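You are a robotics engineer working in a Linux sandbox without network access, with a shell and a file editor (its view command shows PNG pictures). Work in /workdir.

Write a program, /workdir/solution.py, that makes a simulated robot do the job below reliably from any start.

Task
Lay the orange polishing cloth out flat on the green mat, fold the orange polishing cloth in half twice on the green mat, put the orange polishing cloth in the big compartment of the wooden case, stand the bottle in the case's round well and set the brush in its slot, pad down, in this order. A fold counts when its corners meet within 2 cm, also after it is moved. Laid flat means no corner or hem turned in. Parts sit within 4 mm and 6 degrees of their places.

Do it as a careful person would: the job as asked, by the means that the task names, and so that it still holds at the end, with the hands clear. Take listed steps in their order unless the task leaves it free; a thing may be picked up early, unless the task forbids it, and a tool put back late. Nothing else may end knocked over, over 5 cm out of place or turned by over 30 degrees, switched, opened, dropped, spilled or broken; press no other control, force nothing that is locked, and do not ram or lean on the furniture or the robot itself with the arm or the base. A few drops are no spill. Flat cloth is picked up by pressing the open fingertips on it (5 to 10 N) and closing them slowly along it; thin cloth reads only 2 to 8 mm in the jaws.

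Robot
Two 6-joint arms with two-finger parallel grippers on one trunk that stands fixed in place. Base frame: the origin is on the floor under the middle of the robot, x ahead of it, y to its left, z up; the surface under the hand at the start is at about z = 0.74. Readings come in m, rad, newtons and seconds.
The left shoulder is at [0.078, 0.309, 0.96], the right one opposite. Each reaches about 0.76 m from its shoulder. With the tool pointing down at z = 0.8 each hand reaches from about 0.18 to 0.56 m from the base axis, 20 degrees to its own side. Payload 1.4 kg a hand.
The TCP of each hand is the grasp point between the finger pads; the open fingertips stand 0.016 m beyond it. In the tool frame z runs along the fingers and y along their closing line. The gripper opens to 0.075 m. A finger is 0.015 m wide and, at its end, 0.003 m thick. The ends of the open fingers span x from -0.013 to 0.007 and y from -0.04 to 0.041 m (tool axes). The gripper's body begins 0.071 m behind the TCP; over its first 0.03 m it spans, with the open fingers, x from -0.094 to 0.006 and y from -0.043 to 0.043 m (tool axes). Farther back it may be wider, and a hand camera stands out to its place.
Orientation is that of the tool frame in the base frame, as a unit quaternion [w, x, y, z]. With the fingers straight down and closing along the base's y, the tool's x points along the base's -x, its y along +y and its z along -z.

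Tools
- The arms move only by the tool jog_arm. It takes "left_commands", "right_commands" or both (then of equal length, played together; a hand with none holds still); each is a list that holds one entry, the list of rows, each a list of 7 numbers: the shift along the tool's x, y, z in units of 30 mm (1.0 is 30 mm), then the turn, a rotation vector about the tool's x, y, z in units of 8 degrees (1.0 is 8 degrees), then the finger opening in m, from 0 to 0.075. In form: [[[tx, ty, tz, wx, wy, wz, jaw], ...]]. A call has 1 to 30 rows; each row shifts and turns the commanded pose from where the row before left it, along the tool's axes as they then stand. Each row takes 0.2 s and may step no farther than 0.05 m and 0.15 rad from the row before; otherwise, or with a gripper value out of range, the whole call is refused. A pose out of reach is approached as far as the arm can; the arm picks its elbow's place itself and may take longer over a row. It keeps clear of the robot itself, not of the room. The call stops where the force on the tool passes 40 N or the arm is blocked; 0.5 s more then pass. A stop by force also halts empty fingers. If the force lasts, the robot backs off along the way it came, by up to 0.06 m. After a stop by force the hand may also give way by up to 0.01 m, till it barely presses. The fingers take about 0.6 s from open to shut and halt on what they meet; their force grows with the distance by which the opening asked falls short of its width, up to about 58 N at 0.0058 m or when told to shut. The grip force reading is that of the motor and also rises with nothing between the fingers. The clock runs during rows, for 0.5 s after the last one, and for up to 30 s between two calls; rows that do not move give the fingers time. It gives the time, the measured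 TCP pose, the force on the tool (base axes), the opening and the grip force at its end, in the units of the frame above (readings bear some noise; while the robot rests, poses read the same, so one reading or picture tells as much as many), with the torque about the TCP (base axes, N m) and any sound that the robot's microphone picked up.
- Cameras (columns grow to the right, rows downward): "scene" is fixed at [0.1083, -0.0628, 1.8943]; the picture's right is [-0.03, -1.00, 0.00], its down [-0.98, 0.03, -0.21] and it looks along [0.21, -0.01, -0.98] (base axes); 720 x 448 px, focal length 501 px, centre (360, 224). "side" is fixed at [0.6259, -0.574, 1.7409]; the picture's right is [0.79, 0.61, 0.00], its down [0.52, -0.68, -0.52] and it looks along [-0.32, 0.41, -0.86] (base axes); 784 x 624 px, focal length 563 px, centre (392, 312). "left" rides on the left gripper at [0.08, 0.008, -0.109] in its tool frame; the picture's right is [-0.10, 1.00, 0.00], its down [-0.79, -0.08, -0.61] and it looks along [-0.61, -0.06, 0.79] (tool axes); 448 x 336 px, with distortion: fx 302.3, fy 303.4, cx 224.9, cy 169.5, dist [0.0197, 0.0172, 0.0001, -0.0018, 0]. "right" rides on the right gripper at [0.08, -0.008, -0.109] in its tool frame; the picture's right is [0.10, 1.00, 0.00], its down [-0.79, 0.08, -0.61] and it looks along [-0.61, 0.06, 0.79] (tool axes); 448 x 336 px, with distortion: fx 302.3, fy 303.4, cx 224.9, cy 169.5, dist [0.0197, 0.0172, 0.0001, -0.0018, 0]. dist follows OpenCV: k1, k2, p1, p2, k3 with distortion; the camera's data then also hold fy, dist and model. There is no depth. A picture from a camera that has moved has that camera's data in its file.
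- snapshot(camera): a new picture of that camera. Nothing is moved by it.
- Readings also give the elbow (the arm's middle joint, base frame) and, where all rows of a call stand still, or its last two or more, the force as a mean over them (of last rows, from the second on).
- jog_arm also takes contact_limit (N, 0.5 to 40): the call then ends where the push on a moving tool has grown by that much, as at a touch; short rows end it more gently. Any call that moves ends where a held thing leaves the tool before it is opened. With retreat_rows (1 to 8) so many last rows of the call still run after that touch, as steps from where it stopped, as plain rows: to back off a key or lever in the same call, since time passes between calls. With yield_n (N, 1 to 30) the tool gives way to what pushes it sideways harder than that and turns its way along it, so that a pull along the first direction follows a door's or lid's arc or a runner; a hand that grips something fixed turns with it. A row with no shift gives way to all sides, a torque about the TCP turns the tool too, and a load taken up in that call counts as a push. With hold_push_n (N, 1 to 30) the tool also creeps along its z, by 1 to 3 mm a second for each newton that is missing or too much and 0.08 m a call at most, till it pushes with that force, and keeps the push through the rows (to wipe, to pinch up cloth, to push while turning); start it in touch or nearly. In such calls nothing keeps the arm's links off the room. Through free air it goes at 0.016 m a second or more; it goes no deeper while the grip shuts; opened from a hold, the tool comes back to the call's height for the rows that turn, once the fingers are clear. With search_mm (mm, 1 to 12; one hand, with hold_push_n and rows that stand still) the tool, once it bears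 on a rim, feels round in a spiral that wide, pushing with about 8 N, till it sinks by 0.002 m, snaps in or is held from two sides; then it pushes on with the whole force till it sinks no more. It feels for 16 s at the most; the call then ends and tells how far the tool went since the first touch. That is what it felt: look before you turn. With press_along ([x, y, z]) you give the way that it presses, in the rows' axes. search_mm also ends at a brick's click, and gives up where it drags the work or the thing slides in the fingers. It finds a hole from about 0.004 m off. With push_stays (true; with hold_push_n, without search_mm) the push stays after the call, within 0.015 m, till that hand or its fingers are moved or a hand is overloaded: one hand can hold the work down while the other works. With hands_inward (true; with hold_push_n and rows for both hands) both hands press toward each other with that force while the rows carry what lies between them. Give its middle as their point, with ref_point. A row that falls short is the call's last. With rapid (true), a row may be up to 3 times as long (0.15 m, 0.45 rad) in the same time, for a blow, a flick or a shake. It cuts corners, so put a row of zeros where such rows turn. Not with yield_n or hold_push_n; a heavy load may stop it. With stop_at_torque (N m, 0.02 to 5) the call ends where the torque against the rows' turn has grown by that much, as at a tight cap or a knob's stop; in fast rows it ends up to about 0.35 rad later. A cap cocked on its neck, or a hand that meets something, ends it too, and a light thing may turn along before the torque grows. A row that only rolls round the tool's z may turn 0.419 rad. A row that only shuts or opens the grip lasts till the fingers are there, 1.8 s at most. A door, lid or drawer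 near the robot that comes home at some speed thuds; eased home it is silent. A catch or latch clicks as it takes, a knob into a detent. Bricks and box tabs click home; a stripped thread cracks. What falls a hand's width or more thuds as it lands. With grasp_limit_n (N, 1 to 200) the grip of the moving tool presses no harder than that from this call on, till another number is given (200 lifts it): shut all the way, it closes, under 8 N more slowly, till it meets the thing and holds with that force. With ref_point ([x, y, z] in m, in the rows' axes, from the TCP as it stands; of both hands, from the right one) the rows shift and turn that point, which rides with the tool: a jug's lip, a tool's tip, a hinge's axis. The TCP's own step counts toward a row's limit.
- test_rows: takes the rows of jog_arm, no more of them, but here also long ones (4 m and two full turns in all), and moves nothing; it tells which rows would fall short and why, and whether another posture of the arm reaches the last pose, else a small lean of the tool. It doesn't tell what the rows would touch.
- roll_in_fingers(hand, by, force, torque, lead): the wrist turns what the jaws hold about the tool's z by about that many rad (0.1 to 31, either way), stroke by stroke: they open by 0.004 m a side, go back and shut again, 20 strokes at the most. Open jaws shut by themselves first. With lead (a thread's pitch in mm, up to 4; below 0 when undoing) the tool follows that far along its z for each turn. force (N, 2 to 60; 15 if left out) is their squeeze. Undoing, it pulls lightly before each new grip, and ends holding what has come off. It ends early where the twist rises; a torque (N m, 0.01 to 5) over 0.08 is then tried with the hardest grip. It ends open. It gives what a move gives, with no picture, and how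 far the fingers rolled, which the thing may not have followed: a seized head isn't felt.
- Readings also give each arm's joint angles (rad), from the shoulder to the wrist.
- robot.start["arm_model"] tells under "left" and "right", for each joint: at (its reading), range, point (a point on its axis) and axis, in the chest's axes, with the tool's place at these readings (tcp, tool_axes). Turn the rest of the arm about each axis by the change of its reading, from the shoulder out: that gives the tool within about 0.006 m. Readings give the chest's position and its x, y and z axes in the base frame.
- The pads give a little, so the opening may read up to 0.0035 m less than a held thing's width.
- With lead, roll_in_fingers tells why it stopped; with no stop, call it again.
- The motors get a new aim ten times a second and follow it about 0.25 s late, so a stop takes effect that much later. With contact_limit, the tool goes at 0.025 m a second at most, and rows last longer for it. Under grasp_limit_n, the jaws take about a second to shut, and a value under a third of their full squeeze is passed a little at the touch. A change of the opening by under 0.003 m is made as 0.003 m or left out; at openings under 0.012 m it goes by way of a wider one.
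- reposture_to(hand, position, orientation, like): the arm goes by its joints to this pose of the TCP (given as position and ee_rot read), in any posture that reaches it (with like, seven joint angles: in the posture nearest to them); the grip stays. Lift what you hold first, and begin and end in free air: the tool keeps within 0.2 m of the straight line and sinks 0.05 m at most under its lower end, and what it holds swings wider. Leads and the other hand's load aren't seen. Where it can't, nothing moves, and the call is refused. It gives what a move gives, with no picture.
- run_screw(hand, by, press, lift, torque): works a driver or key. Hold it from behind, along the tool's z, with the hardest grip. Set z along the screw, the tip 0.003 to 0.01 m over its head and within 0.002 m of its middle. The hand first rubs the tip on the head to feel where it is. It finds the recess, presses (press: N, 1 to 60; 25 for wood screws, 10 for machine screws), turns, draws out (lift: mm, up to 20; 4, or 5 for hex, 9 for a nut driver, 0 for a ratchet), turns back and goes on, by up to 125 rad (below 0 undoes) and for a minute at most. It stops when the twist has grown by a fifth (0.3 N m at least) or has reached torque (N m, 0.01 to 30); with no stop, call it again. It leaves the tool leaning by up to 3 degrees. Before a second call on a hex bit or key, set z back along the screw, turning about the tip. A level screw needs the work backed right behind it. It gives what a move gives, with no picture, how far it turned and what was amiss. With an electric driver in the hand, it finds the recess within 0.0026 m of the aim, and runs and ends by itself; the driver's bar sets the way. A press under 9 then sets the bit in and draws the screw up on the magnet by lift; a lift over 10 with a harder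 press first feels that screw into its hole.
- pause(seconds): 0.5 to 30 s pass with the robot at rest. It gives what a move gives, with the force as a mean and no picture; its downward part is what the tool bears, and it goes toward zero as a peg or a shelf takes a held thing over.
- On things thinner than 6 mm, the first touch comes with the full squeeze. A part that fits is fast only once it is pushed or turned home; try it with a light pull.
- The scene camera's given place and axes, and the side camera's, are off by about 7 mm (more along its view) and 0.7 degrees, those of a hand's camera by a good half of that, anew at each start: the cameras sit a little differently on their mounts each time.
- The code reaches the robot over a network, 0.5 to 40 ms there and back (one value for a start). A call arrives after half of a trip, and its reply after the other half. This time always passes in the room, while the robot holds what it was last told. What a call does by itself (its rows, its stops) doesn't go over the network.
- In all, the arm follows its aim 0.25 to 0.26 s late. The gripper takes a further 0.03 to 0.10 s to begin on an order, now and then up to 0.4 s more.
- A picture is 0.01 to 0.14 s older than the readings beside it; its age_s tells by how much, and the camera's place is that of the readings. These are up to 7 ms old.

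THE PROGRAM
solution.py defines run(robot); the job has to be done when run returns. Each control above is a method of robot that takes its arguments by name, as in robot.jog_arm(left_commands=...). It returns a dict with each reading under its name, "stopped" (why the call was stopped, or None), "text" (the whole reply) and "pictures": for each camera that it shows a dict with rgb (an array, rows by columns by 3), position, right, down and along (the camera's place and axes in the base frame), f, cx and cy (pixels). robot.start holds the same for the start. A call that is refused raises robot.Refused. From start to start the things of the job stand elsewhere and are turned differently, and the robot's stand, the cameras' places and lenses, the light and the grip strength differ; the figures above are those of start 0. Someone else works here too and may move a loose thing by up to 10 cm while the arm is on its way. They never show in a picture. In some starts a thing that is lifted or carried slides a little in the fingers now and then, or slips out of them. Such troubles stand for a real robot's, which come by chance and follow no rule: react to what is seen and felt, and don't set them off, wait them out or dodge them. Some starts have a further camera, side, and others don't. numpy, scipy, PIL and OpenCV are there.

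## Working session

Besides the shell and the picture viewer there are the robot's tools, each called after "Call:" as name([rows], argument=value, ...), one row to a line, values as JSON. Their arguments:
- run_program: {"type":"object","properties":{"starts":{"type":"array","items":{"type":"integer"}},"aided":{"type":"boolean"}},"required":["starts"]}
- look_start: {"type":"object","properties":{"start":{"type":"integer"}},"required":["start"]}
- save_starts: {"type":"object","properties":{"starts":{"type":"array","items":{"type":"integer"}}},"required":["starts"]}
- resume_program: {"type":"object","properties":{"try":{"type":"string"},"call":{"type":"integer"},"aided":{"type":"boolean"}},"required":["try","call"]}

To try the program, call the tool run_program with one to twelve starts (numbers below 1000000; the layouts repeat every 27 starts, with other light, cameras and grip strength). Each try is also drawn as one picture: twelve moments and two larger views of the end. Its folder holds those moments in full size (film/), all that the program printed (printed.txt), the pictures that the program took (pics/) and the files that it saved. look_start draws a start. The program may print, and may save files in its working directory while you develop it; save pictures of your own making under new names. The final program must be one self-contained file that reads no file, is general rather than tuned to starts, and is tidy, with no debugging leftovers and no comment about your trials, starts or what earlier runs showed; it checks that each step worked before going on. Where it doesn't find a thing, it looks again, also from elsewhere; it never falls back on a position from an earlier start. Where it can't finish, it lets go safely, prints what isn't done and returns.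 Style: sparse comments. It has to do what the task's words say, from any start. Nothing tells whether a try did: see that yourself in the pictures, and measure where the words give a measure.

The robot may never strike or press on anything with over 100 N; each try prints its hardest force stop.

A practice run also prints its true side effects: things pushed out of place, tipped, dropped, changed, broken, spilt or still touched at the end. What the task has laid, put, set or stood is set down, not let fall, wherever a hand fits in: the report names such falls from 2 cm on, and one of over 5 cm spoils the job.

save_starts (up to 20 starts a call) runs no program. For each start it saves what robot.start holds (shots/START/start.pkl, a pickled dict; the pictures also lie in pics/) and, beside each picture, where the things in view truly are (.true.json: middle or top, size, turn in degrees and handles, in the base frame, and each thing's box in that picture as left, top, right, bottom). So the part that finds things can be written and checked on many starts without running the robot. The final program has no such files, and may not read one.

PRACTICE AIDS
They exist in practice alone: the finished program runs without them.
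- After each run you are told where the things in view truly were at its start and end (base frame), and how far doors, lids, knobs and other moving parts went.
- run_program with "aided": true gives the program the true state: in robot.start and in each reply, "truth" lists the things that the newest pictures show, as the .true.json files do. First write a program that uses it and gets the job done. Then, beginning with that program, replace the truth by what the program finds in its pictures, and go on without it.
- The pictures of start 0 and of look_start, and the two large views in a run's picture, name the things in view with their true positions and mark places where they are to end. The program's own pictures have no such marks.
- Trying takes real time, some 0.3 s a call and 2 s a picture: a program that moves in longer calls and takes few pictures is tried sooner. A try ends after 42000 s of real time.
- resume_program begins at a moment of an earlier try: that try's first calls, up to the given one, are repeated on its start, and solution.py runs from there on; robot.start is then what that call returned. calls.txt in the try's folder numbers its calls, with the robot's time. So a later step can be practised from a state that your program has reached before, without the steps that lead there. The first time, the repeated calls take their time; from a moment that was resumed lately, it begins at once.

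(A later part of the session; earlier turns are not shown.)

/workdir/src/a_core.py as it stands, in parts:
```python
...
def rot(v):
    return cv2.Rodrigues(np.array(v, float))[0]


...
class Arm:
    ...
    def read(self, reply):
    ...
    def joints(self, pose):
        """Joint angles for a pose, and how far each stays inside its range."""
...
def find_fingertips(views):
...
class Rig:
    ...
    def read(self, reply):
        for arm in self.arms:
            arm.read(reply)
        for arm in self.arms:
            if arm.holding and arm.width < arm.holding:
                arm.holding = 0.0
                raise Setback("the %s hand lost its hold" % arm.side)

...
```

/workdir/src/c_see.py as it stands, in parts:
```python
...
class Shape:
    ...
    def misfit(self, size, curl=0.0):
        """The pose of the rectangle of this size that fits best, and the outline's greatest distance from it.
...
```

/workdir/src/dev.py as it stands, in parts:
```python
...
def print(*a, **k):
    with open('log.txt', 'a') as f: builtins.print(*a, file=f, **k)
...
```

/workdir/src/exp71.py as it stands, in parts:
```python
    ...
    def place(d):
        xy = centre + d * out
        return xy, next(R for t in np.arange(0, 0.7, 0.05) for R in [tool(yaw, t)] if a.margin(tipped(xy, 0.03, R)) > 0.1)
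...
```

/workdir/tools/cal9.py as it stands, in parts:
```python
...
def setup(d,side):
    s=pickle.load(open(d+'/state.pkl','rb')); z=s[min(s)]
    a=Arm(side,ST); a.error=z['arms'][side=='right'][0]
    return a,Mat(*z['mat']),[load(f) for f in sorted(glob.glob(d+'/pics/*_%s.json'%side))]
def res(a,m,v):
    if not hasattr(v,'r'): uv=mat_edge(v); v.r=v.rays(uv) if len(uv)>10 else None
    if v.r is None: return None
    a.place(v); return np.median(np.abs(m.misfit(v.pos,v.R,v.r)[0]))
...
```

```bash
cd /workdir && ls && ls src tools && wc src/*.py && cat src/a_core.py
```

```text
pics
runs
shots
solution.py
src
src_bak_060
src_bak_108
src_bak_127
src_bak_128
src_bak_136
src_bak_161
start0
tools
view
src:
a_core.py
b_hands.py
c_see.py
d_spread.py
dev.py
e_fold.py
exp1.py
exp10.py
exp11.py
exp12.py
exp13.py
exp14.py
exp15.py
exp16.py
exp17.py
exp18.py
exp19.py
exp2.py
exp20.py
exp21.py
exp22.py
exp23.py
exp24.py
exp25.py
exp26.py
exp27.py
exp28.py
exp29.py
exp3.py
exp30.py
exp31.py
exp32.py
exp33.py
exp34.py
exp35.py
exp36.py
exp37.py
exp38.py
exp4.py
exp40.py
exp41.py
exp42.py
exp43.py
exp44.py
exp45.py
exp46.py
exp47.py
exp48.py
exp49.py
exp5.py
exp50.py
exp51.py
exp52.py
exp53.py
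exp54.py
exp55.py
exp56.py
exp57.py
exp58.py
exp59.py
exp6.py
exp60.py
exp61.py
exp62.py
exp63.py
exp64.py
exp65.py
exp66.py
exp7.py
exp70.py
exp71.py
exp72.py
exp8.py
exp9.py
exp_cal.py
f_things.py
full.py
g_stow.py
h_run.py
k.py
kin0.py
old_fold.py
x_util.py

tools:
both.sh
build.py
cal10.py
cal11.py
cal12.py
cal9.py
calfit.py
calfit2.py
calfit3.py
calfit4.py
caseortho.py
cl.py
coarse.py
col.py
colfit.py
crop.py
down.txt
drawshape.py
dry.py
dry0.py
dry2.py
dry3.py
ed.py
edges.py
f1.py
f2.py
fittest.py
flat.txt
fp.py
jaws.py
kp.py
last.sh
lg.sh
lib.py
lying.py
mid.py
near.py
off.py
ortho.py
ov.py
over.py
overview.py
poses.py
raw.py
ridge.txt
seq.py
shapefit.py
side.py
square.txt
story.py
strip.txt
sum.sh
t1.py
t2.py
t3.py
t4.py
t5.py
t6.py
tile.py
tips.py
tips2.py
v.sh
zoom.py
   630   3547  27657 src/a_core.py
   211   1362   9857 src/b_hands.py
   135    856   7111 src/c_see.py
   335   1985  15210 src/d_spread.py
    98    643   5940 src/dev.py
   231   1595  12044 src/e_fold.py
    47    275   2406 src/exp1.py
    36    220   1694 src/exp10.py
    16     91    656 src/exp11.py
    21    102    777 src/exp12.py
    22    134   1000 src/exp13.py
     4     10     95 src/exp14.py
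    15     86    722 src/exp15.py
    21    116    864 src/exp16.py
    29    196   1498 src/exp17.py
    18    127   1053 src/exp18.py
     5     10     98 src/exp19.py
    19    153   1265 src/exp2.py
    19    172   1192 src/exp20.py
    30    229   1693 src/exp21.py
    27    114   1048 src/exp22.py
    21    136    988 src/exp23.py
    21    153   1094 src/exp24.py
    40    291   2031 src/exp25.py
    46    326   2328 src/exp26.py
    66    549   3910 src/exp27.py
    49    386   2757 src/exp28.py
    28    212   1538 src/exp29.py
    60    359   2792 src/exp3.py
    33    248   1815 src/exp30.py
    57    495   3398 src/exp31.py
    51    476   3294 src/exp32.py
    11     44    434 src/exp33.py
    23    135    948 src/exp34.py
    34    251   1616 src/exp35.py
    27    192   1177 src/exp36.py
    47    370   2476 src/exp37.py
    72    581   4098 src/exp38.py
    37    261   1725 src/exp4.py
    16     65    641 src/exp40.py
    18    139    939 src/exp41.py
    30    205   1441 src/exp42.py
    31    251   1677 src/exp43.py
    10     26    242 src/exp44.py
    36    255   1914 src/exp45.py
    21    171   1195 src/exp46.py
    21    188   1289 src/exp47.py
    20    119    889 src/exp48.py
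     8     38    290 src/exp49.py
    25    212   1467 src/exp5.py
    38    338   2334 src/exp50.py
    19    138   1046 src/exp51.py
    32    282   2062 src/exp52.py
    12     66    511 src/exp53.py
    36    327   2281 src/exp54.py
    10     37    313 src/exp55.py
    64    473   3661 src/exp56.py
    13     47    444 src/exp57.py
    39    268   2073 src/exp58.py
    25    165   1305 src/exp59.py
    36    231   1611 src/exp6.py
     9     31    269 src/exp60.py
    19    185   1357 src/exp61.py
    29    204   1582 src/exp62.py
    18     86    738 src/exp63.py
     5     21    165 src/exp64.py
    17    154   1118 src/exp65.py
    22    131   1095 src/exp66.py
    28    235   1553 src/exp7.py
    58    509   3859 src/exp70.py
    42    383   2792 src/exp71.py
    10     94    680 src/exp72.py
     5     15    164 src/exp8.py
    50    421   3015 src/exp9.py
    49    142   2632 src/exp_cal.py
   191   1199   9456 src/f_things.py
     4      8     76 src/full.py
   237   1312  10119 src/g_stow.py
    32    104    899 src/h_run.py
    31     67   1383 src/k.py
    45    113   2031 src/kin0.py
   167   1114   7868 src/old_fold.py
    54    336   2566 src/x_util.py
  4374  28393 217341 total
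"""Spread, fold and pack the polishing cloth, then stow the bottle and the brush."""
import re
from contextlib import suppress
from itertools import chain, product

import cv2
import numpy as np
from scipy import ndimage as ndi
from scipy.optimize import least_squares
from scipy.spatial import ConvexHull
from scipy.spatial.transform import Rotation

TABLE = 0.74
MAT_HALF = np.array([0.15, 0.18])
OPEN = 0.075
TIP = 0.016
UP = np.array([0.0, 0.0, 1.0])
DOWN = np.diag([-1.0, 1.0, -1.0])


class Failed(Exception):
    pass


class Setback(Failed):
    """A step went wrong in a way that another try may mend."""


def must(done, what="a move was cut short"):
    if not done:
        raise Setback(what)


# ---------------------------------------------------------------- geometry

def rot(v):
    return cv2.Rodrigues(np.array(v, float))[0]


def rotvec(R):
    return Rotation.from_matrix(R).as_rotvec()


def norm(v):
    return float(np.linalg.norm(v))


def unit(v):
    v = np.asarray(v, float)
    return v / (np.linalg.norm(v, axis=-1, keepdims=True) + 1e-12)


def heading(v):
    return float(np.arctan2(v[1], v[0]))


def way(angle):
    return np.array([np.cos(angle), np.sin(angle)])


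def wrap(angle, period=2 * np.pi):
    return (angle + period / 2) % period - period / 2


def at(xy, height=0.0):
    return np.array([xy[0], xy[1], TABLE + height])


def tool(yaw, tilt=0.0, lean=0.0):
    """Fingers down, closing across `yaw`; tilt swings them towards `yaw`, lean to its left."""
    return rot([0, 0, yaw]) @ rot([lean, 0, 0]) @ rot([0, -tilt, 0]) @ DOWN


def blend(a, b, t):
    return a[0] + (b[0] - a[0]) * t, a[1] @ rot(rotvec(a[1].T @ b[1]) * t)


class View:
    """A picture with the pose of its camera."""

    def __init__(self, pic):
        self.rgb = np.asarray(pic["rgb"])
        self.pos = np.array(pic["position"], float)
        axes = np.array([pic["right"], pic["down"], pic["along"]], float).T
        self.R = Rotation.from_matrix(axes).as_matrix()
        self.K = np.array([[pic["f"], 0, pic["cx"] - 0.5],
                           [0, pic.get("fy", pic["f"]), pic["cy"] - 0.5], [0, 0, 1]], float)
        self.dist = np.array(pic.get("dist", np.zeros(5)), float)
        self.hidden = np.zeros(self.rgb.shape[:2], np.uint8)

    def hide(self, points):
        hull = cv2.convexHull(np.round(self.project(points)).astype(np.int32))
        cv2.fillConvexPoly(self.hidden, hull, 1)
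        cv2.polylines(self.hidden, [hull], True, 1, 4)

    def tones(self, pixels):
        tones = chroma(self.rgb, 0.6 * pixels) * np.float32([2, 1.5, 1])
        return np.where(self.hidden[..., None], np.nan, tones)

    def rays(self, uv):
        uv = np.asarray(uv, float).reshape(-1, 1, 2)
        flat = cv2.undistortPoints(uv, self.K, self.dist).reshape(-1, 2)
        return unit(np.c_[flat, np.ones(len(flat))])

    def hit(self, uv, height=0.0):
        d = self.rays(uv) @ self.R.T
        return self.pos + d * ((TABLE + height - self.pos[2]) / np.minimum(d[:, 2], -1e-3))[:, None]

    def project(self, points):
        c = (np.asarray(points, float) - self.pos) @ self.R
        z = np.maximum(c[..., 2], 1e-3)
        x, y = np.clip(c[..., 0] / z, -3, 3), np.clip(c[..., 1] / z, -3, 3)
        k1, k2, p1, p2, k3 = self.dist
        r2 = np.minimum(x * x + y * y, 1.5)
        gain = 1 + r2 * (k1 + r2 * (k2 + r2 * k3))
        u = x * gain + 2 * p1 * x * y + p2 * (r2 + 2 * x * x)
        v = y * gain + p1 * (r2 + 2 * y * y) + 2 * p2 * x * y
        uv = np.stack([u * self.K[0, 0] + self.K[0, 2], v * self.K[1, 1] + self.K[1, 2]], -1)
        uv[c[..., 2] < 1e-3] = -1e4
        return uv

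    def sample(self, image, points, fill=0.0):
        """Values of `image` where these 3-D points (a 2-D array of them) appear."""
        uv = self.project(points).astype(np.float32)
        return cv2.remap(image.astype(np.float32), uv[..., 0], uv[..., 1], cv2.INTER_LINEAR,
                         borderValue=(fill,) * 4)


class Grid:
    """A square raster on the table: rows run along x, columns along y."""

    def __init__(self, centre, half, step):
        self.step = step
        self.origin = np.array(centre[:2], float) - half
        n = int(round(2 * half / step)) + 1
        self.xy = self.origin + np.stack(np.mgrid[:n, :n], -1) * step

    def points(self, height=0.0):
        return np.dstack([self.xy, np.full(self.xy.shape[:2], TABLE + height)])

    def cell(self, xy):
        return (np.asarray(xy, float)[..., :2] - self.origin) / self.step

    def value(self, image, xy):
        c = self.cell(xy)
        flat = ndi.map_coordinates(image.astype(np.float32), c.reshape(-1, 2).T, order=1)
        return flat.reshape(c.shape[:-1])


# ---------------------------------------------------------------- arms

REST = np.array([0, 0, np.pi / 2, np.pi / 2, np.pi / 2, 0])
LOW = np.array([-2.58, -1.53, 0.50, -1.535, 0.035, -2.059])
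HIGH = np.array([2.58, 2.05, 3.05, 1.535, 3.106, 2.059])
WRIST = np.array([-0.044, 0, -0.1663])
FINGERTIPS = np.array([[0.0056, -0.0396, TIP], [0.0056, 0.0396, TIP]])
FINGER = [np.array([(x, y, z) for z, low, high, thick in part for x in (low, high) for y in (0, thick)]) for part in (
    ((TIP, -0.013, 0.007, 0.004), (-0.005, -0.02, 0.008, 0.008)),
    ((-0.005, -0.02, 0.008, 0.008), (-0.07, -0.04, 0.02, 0.03)))]
SAG = np.radians([0, 0.033, 0.06, 0.22, 0.2, 0])
STIFFNESS = np.array([80, 80, 80, 10, 10, 10])
PLAY = np.radians([0, 0, 0, 0.08, 0.14, 0])
# base shift and tilt, six joint zeros, camera shift and turn
PRIOR = np.array([0.014, 0.012, 0.003, 0.004, 0.014, 0.012, 0.008, 0.01, 0.035, 0.025, 0.06,
                  0.006, 0.004, 0.007, 0.007, 0.005, 0.005])


class Arm:
    """Kinematics of one arm, as read from the motors and as calibrated against the mat."""

    def __init__(self, side, start):
        self.side = side
        self.sign = s = 1 if side == "left" else -1
        self.base = np.array([0.06, 0.3 * s])
        self.pivots = np.array([[0.06, 0, 0.9191], [0.08, 0, 0.96], [0.08, 0, 1.224], [0.325, 0, 1.284],
                                [0.3645, 0, 1.21], [0.325, 0, 1.1747]]) + [0, 0.3 * s, 0]
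        self.axes = np.array([[0, 0, -s], [0, 1, 0], [0, 1, 0], [0, 1, 0], [s, 0, 0], [0, 0, s]], float)
        self.rest_tcp = np.array([0.281, 0.3 * s, 1.0437])
        self.lens = np.array([0.0802, 0.0078, -0.1102] if s > 0 else [0.0792, -0.0067, -0.1089])
        self.lens_axes = rot(np.radians([-28.45, -31.36, 91.71] if s > 0 else [-30.55, -27.72, 81.04]))
        self.error = np.zeros(len(PRIOR))
        self.jaw = OPEN
        self.holding = 0.0
        self.body = 0.0
        self.astray = False
        self.read(start)
        self.command = self.reading

    def read(self, reply):
        w, x, y, z = reply[self.side + "_ee_rot"]
        self.reading = (np.array(reply[self.side + "_position"], float),
                        Rotation.from_quat([x, y, z, w]).as_matrix())
        self.q = np.array(reply[self.side + "_joint angles"], float)[[0, 1, 3, 4, 5, 6]]
        self.width = reply[self.side + "_grip_width"]
        self.grip = reply[self.side + "_grasp_force"]
        self.force = np.array(reply.get(self.side + "_mean force", reply[self.side + "_wrist_force"]), float)

    def chain(self, q, R=np.eye(3), t=np.zeros(3)):
        pivots, axes = np.zeros((6, 3)), np.zeros((6, 3))
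        for i, (o, a) in enumerate(zip(self.pivots, self.axes)):
            pivots[i], axes[i] = R @ o + t, R @ a
            turn = rot(a * (q[i] - REST[i]))
            R, t = R @ turn, t + R @ (o - turn @ o)
        return (R @ self.rest_tcp + t, R @ DOWN), pivots, axes

    def joints(self, pose):
        """Joint angles for a pose, and how far each stays inside its range."""
        p, R = pose
        w = p + R @ WRIST - [*self.base, 0.96]
        yaw = np.arctan2(w[1], w[0])
        M = rot([0, 0, -yaw]) @ R @ DOWN
        pitch, swing = np.arctan2(M[0, 2], M[2, 2]), np.arcsin(np.clip(-M[1, 2], -1, 1))
        roll = np.arctan2(M[1, 0], M[1, 1])
        r, z = np.hypot(w[0], w[1]) - 0.02 + 0.074 * np.sin(pitch), w[2] + 0.074 * np.cos(pitch)
        upper, fore = 0.264, np.hypot(0.245, 0.06)
        c = (r * r + z * z - upper ** 2 - fore ** 2) / (2 * upper * fore)
        bend = np.arccos(np.clip(c, -1, 1))
        shoulder = np.arctan2(r, z) - np.arctan2(fore * np.sin(bend), upper + fore * np.cos(bend))
        elbow = bend - np.arctan2(0.245, 0.06)
        s = self.sign
        q = np.array([-s * yaw, shoulder, elbow, pitch - shoulder - elbow, s * swing, s * roll]) + REST
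        slack = q - LOW
        slack[2] = 1.07 * (0.966 - c)
        return q, np.minimum(slack, HIGH - q)

    def true_chain(self, q):
        (p, R), o, a = self.chain(q)
        wrist = p + R @ WRIST
        masses = np.array([1.2, 1.0, 0.45, 0.4, 0.35, 0.75])
        centres = np.array([(o[1] + o[2]) / 2, (o[2] + o[3]) / 2, o[3], (o[3] + wrist) / 2, wrist,
                            p + R @ [-0.035, 0, -0.09]])
        load = np.zeros(6)
        for i, first in ((1, 0), (2, 1), (3, 3), (4, 4)):
            arm = masses[first:] @ (centres[first:] - o[i])
            load[i] = 9.81 * (a[i, 1] * arm[0] - a[i, 0] * arm[1])
        e = self.error
        tilt = rot([e[3], e[4], 0])
        q = q + e[5:11] + SAG * load + PLAY * np.tanh(load / 0.1)
        return self.chain(q, tilt, e[:3] + self.pivots[0] - tilt @ self.pivots[0])

    def true(self, pose):
        """Where the tool really is when the motors read `pose`."""
        q = self.joints(pose)[0]
        (p0, R0), (p1, R1) = self.chain(q)[0], self.true_chain(q)[0]
        return p1 + pose[0] - p0, R1 @ rot(rotvec(R0.T @ pose[1]))

    def nominal(self, pose):
        guess = pose
        for _ in range(3):
            p, R = self.true(guess)
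            guess = guess[0] + pose[0] - p, rot(rotvec(pose[1] @ R.T @ guess[1]))
        return guess

    def margin(self, pose):
        rough = self.joints(pose)[1].min()
        return self.joints(self.nominal(pose))[1].min() if -0.2 < rough < 0.35 else rough

    @property
    def pose(self):
        return self.true(self.reading)

    @property
    def aim(self):
        return self.true(self.command)

    def pressing(self, pose, newtons, point=(0, 0, TIP)):
        """The command under which this point of the tool at `pose` bears straight down with this force."""
        q = self.joints(self.nominal(pose))[0]
        (p, R), o, a = self.chain(q)
        return self.chain(q - newtons * np.cross(a, p + R @ point - o)[:, 2] / STIFFNESS)[0]

    def bearing(self, xy):
        return heading(np.asarray(xy)[:2] - self.base)

    def camera(self, pose):
        e = self.error
        return pose[0] + pose[1] @ (self.lens + e[11:14]), pose[1] @ self.lens_axes @ rot(e[14:])
< truncated lines 526-564 >
... (c[:2] / c[2] - ray[:2] / ray[2]) / 0.0018
                w = 1 / (1 + (norm(r) / max(4.0, 100 * 0.5 ** k)) ** 2)
                H += w * J.T @ J
                g -= w * J.T @ r
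            self.error = self.error + np.linalg.solve(H, g)
        for view in views:
            self.place(view)
        self.fit = np.median(np.concatenate(misses))
        return self.fit < 0.8


def find_fingertips(views):
    light = np.median([v.rgb.astype(np.float32).sum(2) for v in views], 0)
    found = []
    for left in (90, 250):
        patch = light[85:190, left:left + 110]
        dark = cv2.resize(patch, None, fx=4, fy=4) < np.percentile(patch, [3, 60]).mean()
        v, u = np.nonzero(largest(dark))
        top = v < v.min() + 6
        found.append([(u[top].mean() + 0.5) / 4 - 0.5 + left, v.min() / 4 + 84.5])
    return views[0].rays(found)


def largest(mask):
    labels, count = ndi.label(mask)
    return labels == np.argmax(np.bincount(labels[mask])) if count else mask


# ---------------------------------------------------------------- the mat

def greenness(rgb, blur=0.8):
    im = cv2.GaussianBlur(rgb.astype(np.float32), (0, 0), blur)
    light = im.sum(2) + 10
    green = (im[..., 1] - im[..., 0]) / light
    return green, light, (green > 0.03) & (im[..., 1] > im[..., 2]) & (light > 120)


def chroma(rgb, blur=0.7):
    """Redness, yellowness and brightness, all as logarithms."""
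    log = np.log(cv2.GaussianBlur(rgb.astype(np.float32), (0, 0), blur) + 4)
    return np.dstack([log[..., 0] - log[..., 1], log[..., 1] - log[..., 2], log[..., 0]])


def mat_edge(view):
    """Sub-pixel points where the mat meets the bare table."""
    green, light, mask = greenness(view.rgb)
    mask = cv2.morphologyEx(mask.astype(np.uint8), cv2.MORPH_OPEN, np.ones((3, 3), np.uint8))
    steps = np.arange(-5, 5.01, 0.5)
    found = [np.zeros((0, 2))]
    for c in cv2.findContours(mask, cv2.RETR_EXTERNAL, cv2.CHAIN_APPROX_NONE)[0]:
        if cv2.contourArea(c) < 300:
            continue
        c = c[:, 0].astype(float)
        t = unit(np.roll(c, -4, 0) - np.roll(c, 4, 0))
        out = np.c_[-t[:, 1], t[:, 0]]
        P = c[:, None] + out[:, None] * steps[:, None]
        G, L = (ndi.map_coordinates(a, [P[..., 1], P[..., 0]], order=1) for a in (green, light))
        good = (G[:, 0] > 0.05) & (G[:, -1] < -0.04) & (G[:, -1] > -0.19) & (L.min(1) > 0.65 * L[:, 0])
        D = G * L
        f = (D - D[:, -1:]) / (D[:, :1] - D[:, -1:] + 1e-6)
        i, n = np.maximum(np.argmax(f < 0.5, 1), 1), np.arange(len(c))
        k = steps[i - 1] + 0.5 * (f[n, i - 1] - 0.5) / (f[n, i - 1] - f[n, i] + 1e-6)
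        found.append((c + out * k[:, None])[good][::3])
    return np.vstack(found)


class Mat:
    """The mat is the common reference of all cameras and both arms."""

    def __init__(self, centre, yaw):
        self.centre, self.yaw = np.array(centre, float), yaw
        self.R = rot([0, 0, yaw])

    def point(self, x, y):
        return self.centre + self.R[:2, :2] @ [x, y]

    def local(self, xy):
        return (np.asarray(xy)[..., :2] - self.centre) @ self.R[:2, :2]

    def misfit(self, pos, R, rays):
        """Miss of each ray from the nearest edge, in pixels, and its slope by a twist of the camera."""
        d = rays @ R.T
        P = pos + d * ((TABLE - pos[2]) / np.minimum(d[:, 2], -1e-3))[:, None]
        local = self.local(P)
        over = np.abs(local) - MAT_HALF
        axis, n = np.argmax(over, 1), np.arange(len(P))
        out, along = self.R.T[axis] * np.sign(local[n, axis])[:, None], self.R.T[1 - axis]
        m = np.cross(P - out * over[n, axis][:, None] - pos, along)
        far = np.linalg.norm(m, axis=1, keepdims=True)
        scale = 302 * np.sign((m * out).sum(1))[:, None]
        return (m * d * scale / far).sum(1), np.c_[np.cross(d, along), np.cross(d, m)] * scale / far

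    def table_colour(self, views):
        grid = Grid(self.centre, 0.3, 0.004)
        over = (np.abs(self.local(grid.xy)) - MAT_HALF).max(-1)
        ring = (over > 0.015) & (over < 0.08) & (self.local(grid.xy)[..., 0] > -0.1)
        seen = np.vstack([v.sample(chroma(v.rgb), grid.points(), np.nan)[ring] for v in views])
        seen = seen[np.isfinite(seen[:, 0])]
        return np.median(seen[(seen[:, 0] > 0.08) & (seen[:, 0] < 0.42) & (seen[:, 2] > 4.3)], 0)

    def table_edge(self, views):
        """The x of the table's near edge: where the colour of the bare strip before the mat ends."""
        xs = -MAT_HALF[0] - np.arange(0.012, 0.12, 0.001)
        points = np.array([[at(self.point(x, y)) for y in np.arange(-0.25, 0.2, 0.005)] for x in xs])
        found = []
        for view in views:
            tones = view.sample(chroma(view.rgb), points)
            bare = np.abs(tones[0] - self.table_colour([view])).sum(-1) < 0.5
            found += list(xs[np.argmax(np.abs(tones - tones[0]).sum(-1) > 0.45, 0)][bare])
        return float(np.median(found))

    def align(self, view):
        """Corrects the pose of a fixed camera."""
        rays = view.rays(mat_edge(view))
        if len(rays) < 30:
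            return
        pos, R, x = view.pos, view.R, np.zeros(6)
        sigma = np.repeat([0.012, 0.012], 3)
        for k in range(10):
            r, J = self.misfit(pos + x[:3], rot(x[3:]) @ R, rays)
            Jw = J / (0.3 * (1 + (r / max(0.4, 10 * 0.5 ** k)) ** 2))[:, None]
            x -= np.linalg.solve(J.T @ Jw + np.diag(1 / sigma ** 2), Jw.T @ r + x / sigma ** 2)
        view.pos, view.R = pos + x[:3], rot(x[3:]) @ R


def find_mat(views):
    fits = []
    for view in views:
        grid = Grid([0.5, 0.0], 0.6, 0.004)
        seen = largest(ndi.binary_opening(view.sample(greenness(view.rgb)[2], grid.points()) > 0.5))
        if seen.sum() * grid.step ** 2 < 0.5 * 4 * MAT_HALF.prod():
            continue
        centre, size, angle = cv2.minAreaRect(grid.xy[seen].astype(np.float32))
        if np.abs(np.sort(size) - 2 * MAT_HALF).max() < 0.025:
            yaw = np.radians(angle) + (np.pi / 2 if size[0] > size[1] else 0)
            fits.append([*centre, wrap(yaw, np.pi)])
    if fits:
        x, y, yaw = np.mean(fits, 0)
        return Mat([x, y], yaw)
    return None


# ---------------------------------------------------------------- motion

class Rig:
    """Both arms and all cameras, in the frame that the mat defines."""

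    def __init__(self, robot):
        self.robot = robot
        self.left, self.right = self.arms = [Arm(side, robot.start) for side in ("left", "right")]
        self.fixed = {name: None for name in ("scene", "side") if name in robot.start["pictures"]}
        self.mat = self.edge = self.case = None
        self.wood = {}
        self.obstacles = []
        self.curl = 0.003

    def other(self, arm):
        return self.left if arm is self.right else self.right

    def read(self, reply):
        for arm in self.arms:
            arm.read(reply)
        for arm in self.arms:
            if arm.holding and arm.width < arm.holding:
                arm.holding = 0.0
                raise Setback("the %s hand lost its hold" % arm.side)

    def jog(self, steps, **options):
        """Plays the first steps in one call; returns how many are behind it, and why it ended early if it did."""
        rows, done, after = {arm: [] for arm in steps[0]}, 0, []
        while done < len(steps) and len(after) < 30:
            parts = 1
            for arm, ((p, R), _) in steps[done].items():
                p0, R0 = arm.command
                parts = max(parts, np.ceil(max(norm(p - p0) / 0.048, norm(rotvec(R0.T @ R)) / 0.145)))
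            for arm, (pose, arm.jaw) in steps[done].items():
                (p0, R0), (p, R) = arm.command, blend(arm.command, pose, 1 / parts)
                row = np.r_[R0.T @ (p - p0) / 0.03, np.degrees(rotvec(R0.T @ R)) / 8]
                rows[arm].append([*np.where(np.abs(row) < 1e-6, 0, row).tolist(), float(arm.jaw)])
                arm.command = p, R
            done += parts == 1
            after.append((done, {arm: arm.command for arm in rows}))
        reply = self.robot.jog_arm(**{arm.side + "_commands": [rows[arm]] for arm in rows}, **options)
        halt = reply["stopped"] or "".join(re.findall(r".*out of reach.*", reply["text"]))
        if halt:
            row = re.search(r"row (\d+)", halt)
            done, poses = after[min(int(row.group(1)), len(after)) - 1 if row else -1]
            for arm in rows:
                arm.read(reply)
                arm.command = arm.reading if reply["stopped"] or arm.side + " hand" in halt else poses[arm]
                arm.astray = True
        self.read(reply)
        return done, halt

    def send(self, plan, **options):
        """Plays lists of (nominal pose, jaw); returns whether all of it was carried out, or very nearly."""
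        steps = [{arm: own[min(i, len(own) - 1)] for arm, own in plan.items()}
                 for i in range(max(len(own) for own in plan.values()))]
        halts = 0
        while steps:
            done, halt = self.jog(steps, **options)
            if halt:
                halts += 1
                short = [float(metres) for metres in re.findall(r"short by ([\d.]+) m", halt)]
                if halts > 6 or "left the tool" not in halt and max(short, default=1) > 0.02:
                    return False
                done = done if short else max(done - 1, 0)
            steps = steps[done:]
        return True

    def move(self, goals, speed=0.2, jaw=None, rest=0, **options):
        """Takes each arm through its list of true poses, all in step, on straight lines."""
        goals = {arm: [poses] if isinstance(poses, tuple) else poses for arm, poses in goals.items()}
        plan = {arm: [] for arm in goals}
        last = {arm: arm.aim for arm in goals}
        for i in range(max(len(poses) for poses in goals.values())):
            ends = {arm: poses[min(i, len(poses) - 1)] for arm, poses in goals.items()}
            count = max(max(norm(ends[a][0] - last[a][0]) / (0.2 * min(speed, 0.21)),
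                            norm(rotvec(last[a][1].T @ ends[a][1])) / min(0.125, speed)) for a in goals)
            count = max(1, int(np.ceil(count)))
            for arm in goals:
                width = arm.jaw if jaw is None else jaw
                plan[arm] += [(arm.nominal(blend(last[arm], ends[arm], (k + 1) / count)), width)
                              for k in range(count)]
            last = ends
        for steps in plan.values():
            steps += steps[-1:] * rest
        return self.send(plan, **options)

    def swing(self, goals, jaw=None, rest=1):
        """Like move, but through free air by the joints, so that no pose on the way is out of reach."""
        spans = {arm: (arm.joints(arm.command)[0], arm.joints(arm.nominal(pose))[0]) for arm, pose in goals.items()}
        count = 1
        for arm, (q0, q1) in spans.items():
            poses = [arm.chain(q0 + (q1 - q0) * t)[0] for t in np.linspace(0, 1, 9)]
            for (p0, R0), (p1, R1) in zip(poses, poses[1:]):
                count = max(count, int(np.ceil(8 * max(norm(p1 - p0) / 0.045, norm(rotvec(R0.T @ R1)) / 0.14))))
        plan = {}
        for arm, (q0, q1) in spans.items():
            q1 = np.clip(q1, LOW + 0.02, HIGH - 0.02)
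            plan[arm] = [(arm.chain(q0 + (q1 - q0) * min(k + 1, count) / count)[0], arm.jaw if jaw is None else jaw)
                         for k in range(count + rest)]
        return self.send(plan)

    def grip(self, arms, jaw, rows=1, **options):
        return self.send({arm: [(arm.command, arm.jaw + (jaw - arm.jaw) * (k + 1) / rows) for k in range(rows)]
                          for arm in arms}, **options)

    def look(self, camera):
        name = camera.side if isinstance(camera, Arm) else camera
        view = View(self.robot.snapshot(camera=name)["pictures"][name])
        view.wood = self.wood.get(name)
        if isinstance(camera, Arm):
            camera.place(view)
            view.hidden[262:, 70:] = 1
            for side, part in product((1, -1), FINGER):
                view.hide(view.tool[0] + ((part + [0, camera.width / 2, 0]) * [1, side, 1]) @ view.tool[1].T)
        elif self.fixed[name] is not None:
            view.pos, view.R = self.fixed[name]
        return view

    def overview(self):
        return [self.look(name) for name in self.fixed]

    def home(self, arm):
        return np.array([0.27, 0.42 * arm.sign, 0.98]), tool(0.45 * arm.sign, 0.1)

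    def park(self, *arms):
        """A halted call leaves the commanded pose in doubt; at home it is set anew."""
        arms = arms or self.arms
        if self.swing({arm: self.home(arm) for arm in arms}):
            for arm in (arm for arm in arms if arm.astray):
                x, y, z, w = Rotation.from_matrix(arm.command[1]).as_quat()
                with suppress(self.robot.Refused):
                    self.read(self.robot.reposture_to(hand=arm.side, position=arm.command[0].tolist(),
                                                      orientation=[w, x, y, z], like=np.insert(arm.q, 2, 0).tolist()))
                    arm.astray = False

    def survey_poses(self, arm, count):
        """Well spread poses from which the hand camera sees the edges of the mat."""
        options = []
        for yaw, tilt, lean, far in product(np.linspace(-1.2, 1.2, 9), np.linspace(-0.4, 0.5, 6),
                                            (-0.35, 0, 0.35), (0.33, 0.40, 0.47)):
            R = tool(arm.bearing(self.mat.centre) + yaw, tilt, lean)
            sight = R @ unit([-0.4, 0, 0.9])
            p = at(self.mat.centre) - far * sight - R @ arm.lens
            q, slack = arm.joints((p, R))
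            if slack.min() > 0.1 and sight[2] < -0.6 and p[2] > 0.9 and p[0] > 0.24 and p[1] * arm.sign > -0.14:
                options.append((q * [2, 1.5, 1.5, 1, 1.5, 0.7], (p, R)))
        chosen = [min(options, key=lambda o: o[0][5])]
        while len(chosen) < count:
            chosen.append(max(options, key=lambda o: min(norm(o[0] - c[0]) for c in chosen)))
        return [pose for _, pose in sorted(chosen, key=lambda o: o[0][5])]

    def calibrate(self):
        self.park()
        views = self.overview()
        self.mat = find_mat(views)
        for name, view in zip(self.fixed, views):
            self.mat.align(view)
            self.fixed[name] = view.pos, view.R
            self.wood[name] = self.mat.table_colour([view])
        self.edge = self.mat.table_edge(views)
        for arm in self.arms:
            views = []
            for count in (8, 13):
                for pose in self.survey_poses(arm, count):
                    self.swing({arm: pose})
                    views.append(self.look(arm))
                if arm.calibrate(views, self.mat):
                    break
            else:
                raise Failed("the %s hand's camera does not agree with the mat" % arm.side)
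            self.wood[arm.side] = self.mat.table_colour(views)
            self.park(arm)
```

```bash
cd /workdir && sed -n '/    def camera(self, pose)/,/^def find_fingertips/p' src/a_core.py && cat tools/cal9.py tools/cal11.py tools/cal12.py src/exp72.py
```

```text
    def camera(self, pose):
        e = self.error
        return pose[0] + pose[1] @ (self.lens + e[11:14]), pose[1] @ self.lens_axes @ rot(e[14:])

    def place(self, view):
        """Gives a hand picture the true pose of its camera."""
        if not hasattr(view, "reading"):
            R = view.R @ self.lens_axes.T
            view.reading = (view.pos - R @ self.lens, R)
        view.tool = self.true(view.reading)
        view.pos, view.R = self.camera(view.tool)
        return view

    def calibrate(self, views, mat):
        edges = [(v, v.rays(uv)) for v in views for uv in [mat_edge(v)] if len(uv) > 10]
        tips = find_fingertips(views)
        if len(edges) < 4:
            return False
        loose = np.linalg.inv(np.diag(np.repeat([0.0004, 0.0012], 3) ** 2))
        for k in range(12):
            H, g = np.diag(1 / PRIOR ** 2), -self.error / PRIOR ** 2
            misses = []
            for view, rays in edges:
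                self.place(view)
                r, J = mat.misfit(view.pos, view.R, rays)
                misses.append(np.abs(r))
                _, o, a = self.true_chain(self.joints(view.reading)[0])
                o, a = np.vstack([o[0], o[0], o]), np.vstack([np.eye(3)[:2], a])
                T = np.zeros((6, len(PRIOR)))
                T[:3, :3], T[:3, 3:11], T[3:, 3:11] = np.eye(3), np.cross(a, view.pos - o).T, a.T
                T[:3, 11:14], T[3:, 14:] = view.tool[1], view.R
                Jw = J / (1.44 * (1 + (r / max(1.0, 30 * 0.5 ** k)) ** 2))[:, None]
                keep = T.T @ loose @ np.linalg.inv(loose + J.T @ Jw)
                H += keep @ J.T @ Jw @ T
                g -= keep @ Jw.T @ r
            for tip, ray in zip(FINGERTIPS, tips):
                axes = self.lens_axes @ rot(self.error[14:])
                c = axes.T @ (tip - self.lens - self.error[11:14])
                P = np.array([[1, 0, -c[0] / c[2]], [0, 1, -c[1] / c[2]]]) / c[2] / 0.0018
                J = np.zeros((2, len(PRIOR)))
                J[:, 11:14], J[:, 14:] = -P @ axes.T, P @ np.cross(np.eye(3), c)
                r = (c[:2] / c[2] - ray[:2] / ray[2]) / 0.0018
                w = 1 / (1 + (norm(r) / max(4.0, 100 * 0.5 ** k)) ** 2)
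                H += w * J.T @ J
                g -= w * J.T @ r
            self.error = self.error + np.linalg.solve(H, g)
        for view in views:
            self.place(view)
        self.fit = np.median(np.concatenate(misses))
        return self.fit < 0.8


def find_fingertips(views):
import sys; sys.path.insert(0,'/workdir/tools')
from lib import *
import json,os
np.set_printoptions(precision=2,suppress=True,linewidth=200)
def load(f):
    j=json.load(open(f)); g=f[:-5]; g+='.png' if os.path.exists(g+'.png') else '.jpg'
    j['rgb']=cv2.imread(g)[...,::-1].copy(); v=View(j); v.name=os.path.basename(f)[:-5]; return v
ST=pickle.load(open(glob.glob('/workdir/shots/*/start.pkl')[0],'rb'))
def setup(d,side):
    s=pickle.load(open(d+'/state.pkl','rb')); z=s[min(s)]
    a=Arm(side,ST); a.error=z['arms'][side=='right'][0]
    return a,Mat(*z['mat']),[load(f) for f in sorted(glob.glob(d+'/pics/*_%s.json'%side))]
def res(a,m,v):
    if not hasattr(v,'r'): uv=mat_edge(v); v.r=v.rays(uv) if len(uv)>10 else None
    if v.r is None: return None
    a.place(v); return np.median(np.abs(m.misfit(v.pos,v.R,v.r)[0]))
if __name__=='__main__':
  for d in sorted(glob.glob('/workdir/runs/'+sys.argv[1])):
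    for side in ('left','right'):
        a,m,vs=setup(d,side); r=[res(a,m,v) for v in vs[:70]]; r=[x for x in r if x is not None]
        print(d[-7:],side,len(vs),np.array(r[:9]),'later',np.percentile(r[9:],[25,50,75,90]))
exec(open('/workdir/tools/cal9.py').read().split("if __name__")[0])
def free(a,m,v):
    a.place(v); pos,R=v.pos,v.R; x=np.zeros(6); sig=np.repeat([0.02,0.05],3)
    for k in range(14):
        r,J=m.misfit(pos+x[:3],rot(x[3:])@R,v.r)
        Jw=J/(0.3*(1+(r/max(0.4,30*0.5**k))**2))[:,None]; H=J.T@Jw+np.diag(1/sig**2)
        x-=np.linalg.solve(H,Jw.T@r+x/sig**2)
    return x,np.sqrt(np.diag(np.linalg.inv(H))),np.percentile(np.abs(r),70)
if __name__=='__main__':
  for d in sys.argv[2:]:
    a,m,vs=setup('/workdir/runs/'+d,sys.argv[1]); print(d,m.centre,m.yaw); rows=[]
    for v in vs[1:]:
        if res(a,m,v) is None: continue
        x,s,e=free(a,m,v)
        if s[:3].max()>0.004 or not e<0.5: continue
        q=a.joints(v.reading)[0]; Q=rot([0,0,a.sign*q[0]])
        dt=x[:3]+np.cross(x[3:],v.tool[0]-v.pos)
        rows.append((v.name,'%s %s tip(r,t,z) %s rot %s +-%.1f'%(v.name[:3],q,mm(Q@dt),mm(Q@x[3:]),1000*s[:3].max())))
    print('\n'.join(r[1] for r in sorted(rows)))
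exec(open('/workdir/tools/cal11.py').read().split("if __name__=='__main__':\n  for d in sys.argv[2:]")[0])
P0=PRIOR.copy()
for d in sys.argv[1:]:
  for side in ('left','right'):
    a,m,vs=setup('/workdir/runs/'+d,side); vs=[v for v in vs[1:] if res(a,m,v) is not None]
    vs=[v for v in vs if free(a,m,v)[2]<0.6 or np.isnan(free(a,m,v)[2])]
    print(d,side,len(vs),m.centre); print(' old ',np.round(a.error*1000).astype(int),np.percentile([res(a,m,v) for v in vs],[50,75,90,100]))
    PRIOR[:]=P0; PRIOR[5:11]=0.1; PRIOR[:3]=0.03; PRIOR[3:5]=0.03
    a.calibrate(vs,m)
    print(' wide',np.round(a.error*1000).astype(int),np.percentile([res(a,m,v) for v in vs],[50,75,90,100]))
def main(robot):
    rig = begin(robot)
    for a in rig.arms:
        s = a.sign; b = -s * a.bearing(rig.mat.centre)
        for q0, roll, z in ((b - 0.38, -1.25, 0.9), (b + 0.3 + 0.1 * (s < 0), 1.3, 0.88)):
            for e in (1.7, 1.35, 1.15, 1.0, 0.9, 0.82, 0.75, 0.68, 0.6):
                best = min((np.array([q0, sh, e, np.pi - 0.1 - sh - e, np.pi / 2 + 0.3 * np.sign(roll), roll]) for sh in np.arange(0, 1.4, 0.01)), key=lambda q: abs(a.chain(q)[0][0][2] - z))
                rig.swing({a: a.true(a.chain(best)[0])}, rest=2); rig.look(a)
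                print(rig.robot.n, a.q, a.joints(a.reading)[0] - a.q, mm(a.chain(a.q)[0][0] - a.reading[0]))
        rig.park(a)
```

```bash
cd /workdir && cat tools/lib.py | head -20 && cat > tools/cal13.py <<'EOF'
exec(open('/workdir/tools/cal9.py').read().split("if __name__")[0])
def free(a,m,v):
    a.place(v); pos,R=v.pos,v.R; x=np.zeros(6); sig=np.repeat([0.03,0.08],3)
    for k in range(14):
        r,J=m.misfit(pos+x[:3],rot(x[3:])@R,v.r)
        Jw=J/(1.0*(1+(r/max(0.6,30*0.5**k))**2))[:,None]; H=J.T@Jw+np.diag(1/sig**2)
        x-=np.linalg.solve(H,Jw.T@r+x/sig**2)
    return pos+x[:3],rot(x[3:])@R,H,np.percentile(np.abs(r),70)
out={}
for d in sorted(glob.glob('/workdir/runs/'+sys.argv[1])):
  for side in ('left','right'):
    a,m,vs=setup(d,side); rows=[]
    for v in vs[1:int(sys.argv[3]) if len(sys.argv)>3 else None]:
        if res(a,m,v) is None: continue
        p,R,H,e=free(a,m,v)
        if e<0.55: rows.append((v.name,a.joints(v.reading)[0],p,R,H))
    out[os.path.basename(d),side]=dict(rows=rows,err=a.error,tips=find_fingertips(vs[1:9]),mat=(m.centre,m.yaw))
    print(d,side,len(vs),len(rows),m.centre,np.round(m.yaw,4),np.round(a.error*1000).astype(int))
pickle.dump(out,open(sys.argv[2],'wb'))
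EOF
python3 tools/cal13.py '164_*' /tmp/c164.pkl; grep -i mat runs/164_start9/*.txt | head -5; ls runs/164_start9
```

```text
import pickle,glob
_s=''.join(open('/workdir/src/%s.py'%p).read() for p in 'a_core b_hands c_see d_spread e_fold f_things g_stow'.split())
exec(_s)
def mk(d):
    v=View.__new__(View); v.__dict__.update(d); return v
def recs(d,*labels):
    for f in sorted(glob.glob(d+'/d[0-9]*.pkl')):
        r=pickle.load(open(f,'rb'))
        if r['label'] in labels: r['run']=d.rstrip('/').split('/')[-1].replace('_start',':'); yield r
def sheet(ims,cols,name='t'):
    ims=list(ims)
    while len(ims)%cols: ims.append(ims[0]*0)
    cv2.imwrite('/workdir/view/%s.png'%name,np.vstack([np.hstack(ims[i:i+cols]) for i in range(0,len(ims),cols)]))
def mm(v): return np.round(np.asarray(v)*1000).astype(int).tolist()
/workdir/runs/164_start21 left 27 26 [ 0.58 -0.06] 0.0 [-17   3   1  -2 -12   4   2  -8 -73  10  63   0  -1  -1   3   2   1]
/workdir/runs/164_start21 right 27 26 [ 0.58 -0.06] 0.0 [  0  -2   0  -1  -8  -7   0  -3 -10 -23  -6  -2   0   3   2  -1  -1]
/workdir/runs/164_start7 left 27 25 [ 0.52 -0.16] -0.0068 [  9  -3  -2   3 -24  11  16   1  58   6  -9   1   0  -2   3  -2  -2]
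/workdir/runs/164_start7 right 27 26 [ 0.52 -0.16] -0.0068 [ -6  -5  -1  -1 -11 -10   3  -4  13 -17  16   8  -3  -6  -2   4   1]
/workdir/runs/164_start9 left 27 26 [ 0.51 -0.1 ] -0.0076 [ -40    4    3   11    0   -6   -4   -7 -112   -8   10   -1   -3    0    0   -2    2]
/workdir/runs/164_start9 right 27 25 [ 0.51 -0.1 ] -0.0076 [ -1   6  -2  -5 -16 -19   9   1  58 -31  33   4   2  -6  -5  -5  -3]
calls.txt
film
film.png
log.txt
pics
printed.txt
solution.py
state.pkl<string>:406: RuntimeWarning: invalid value encountered in divide
```

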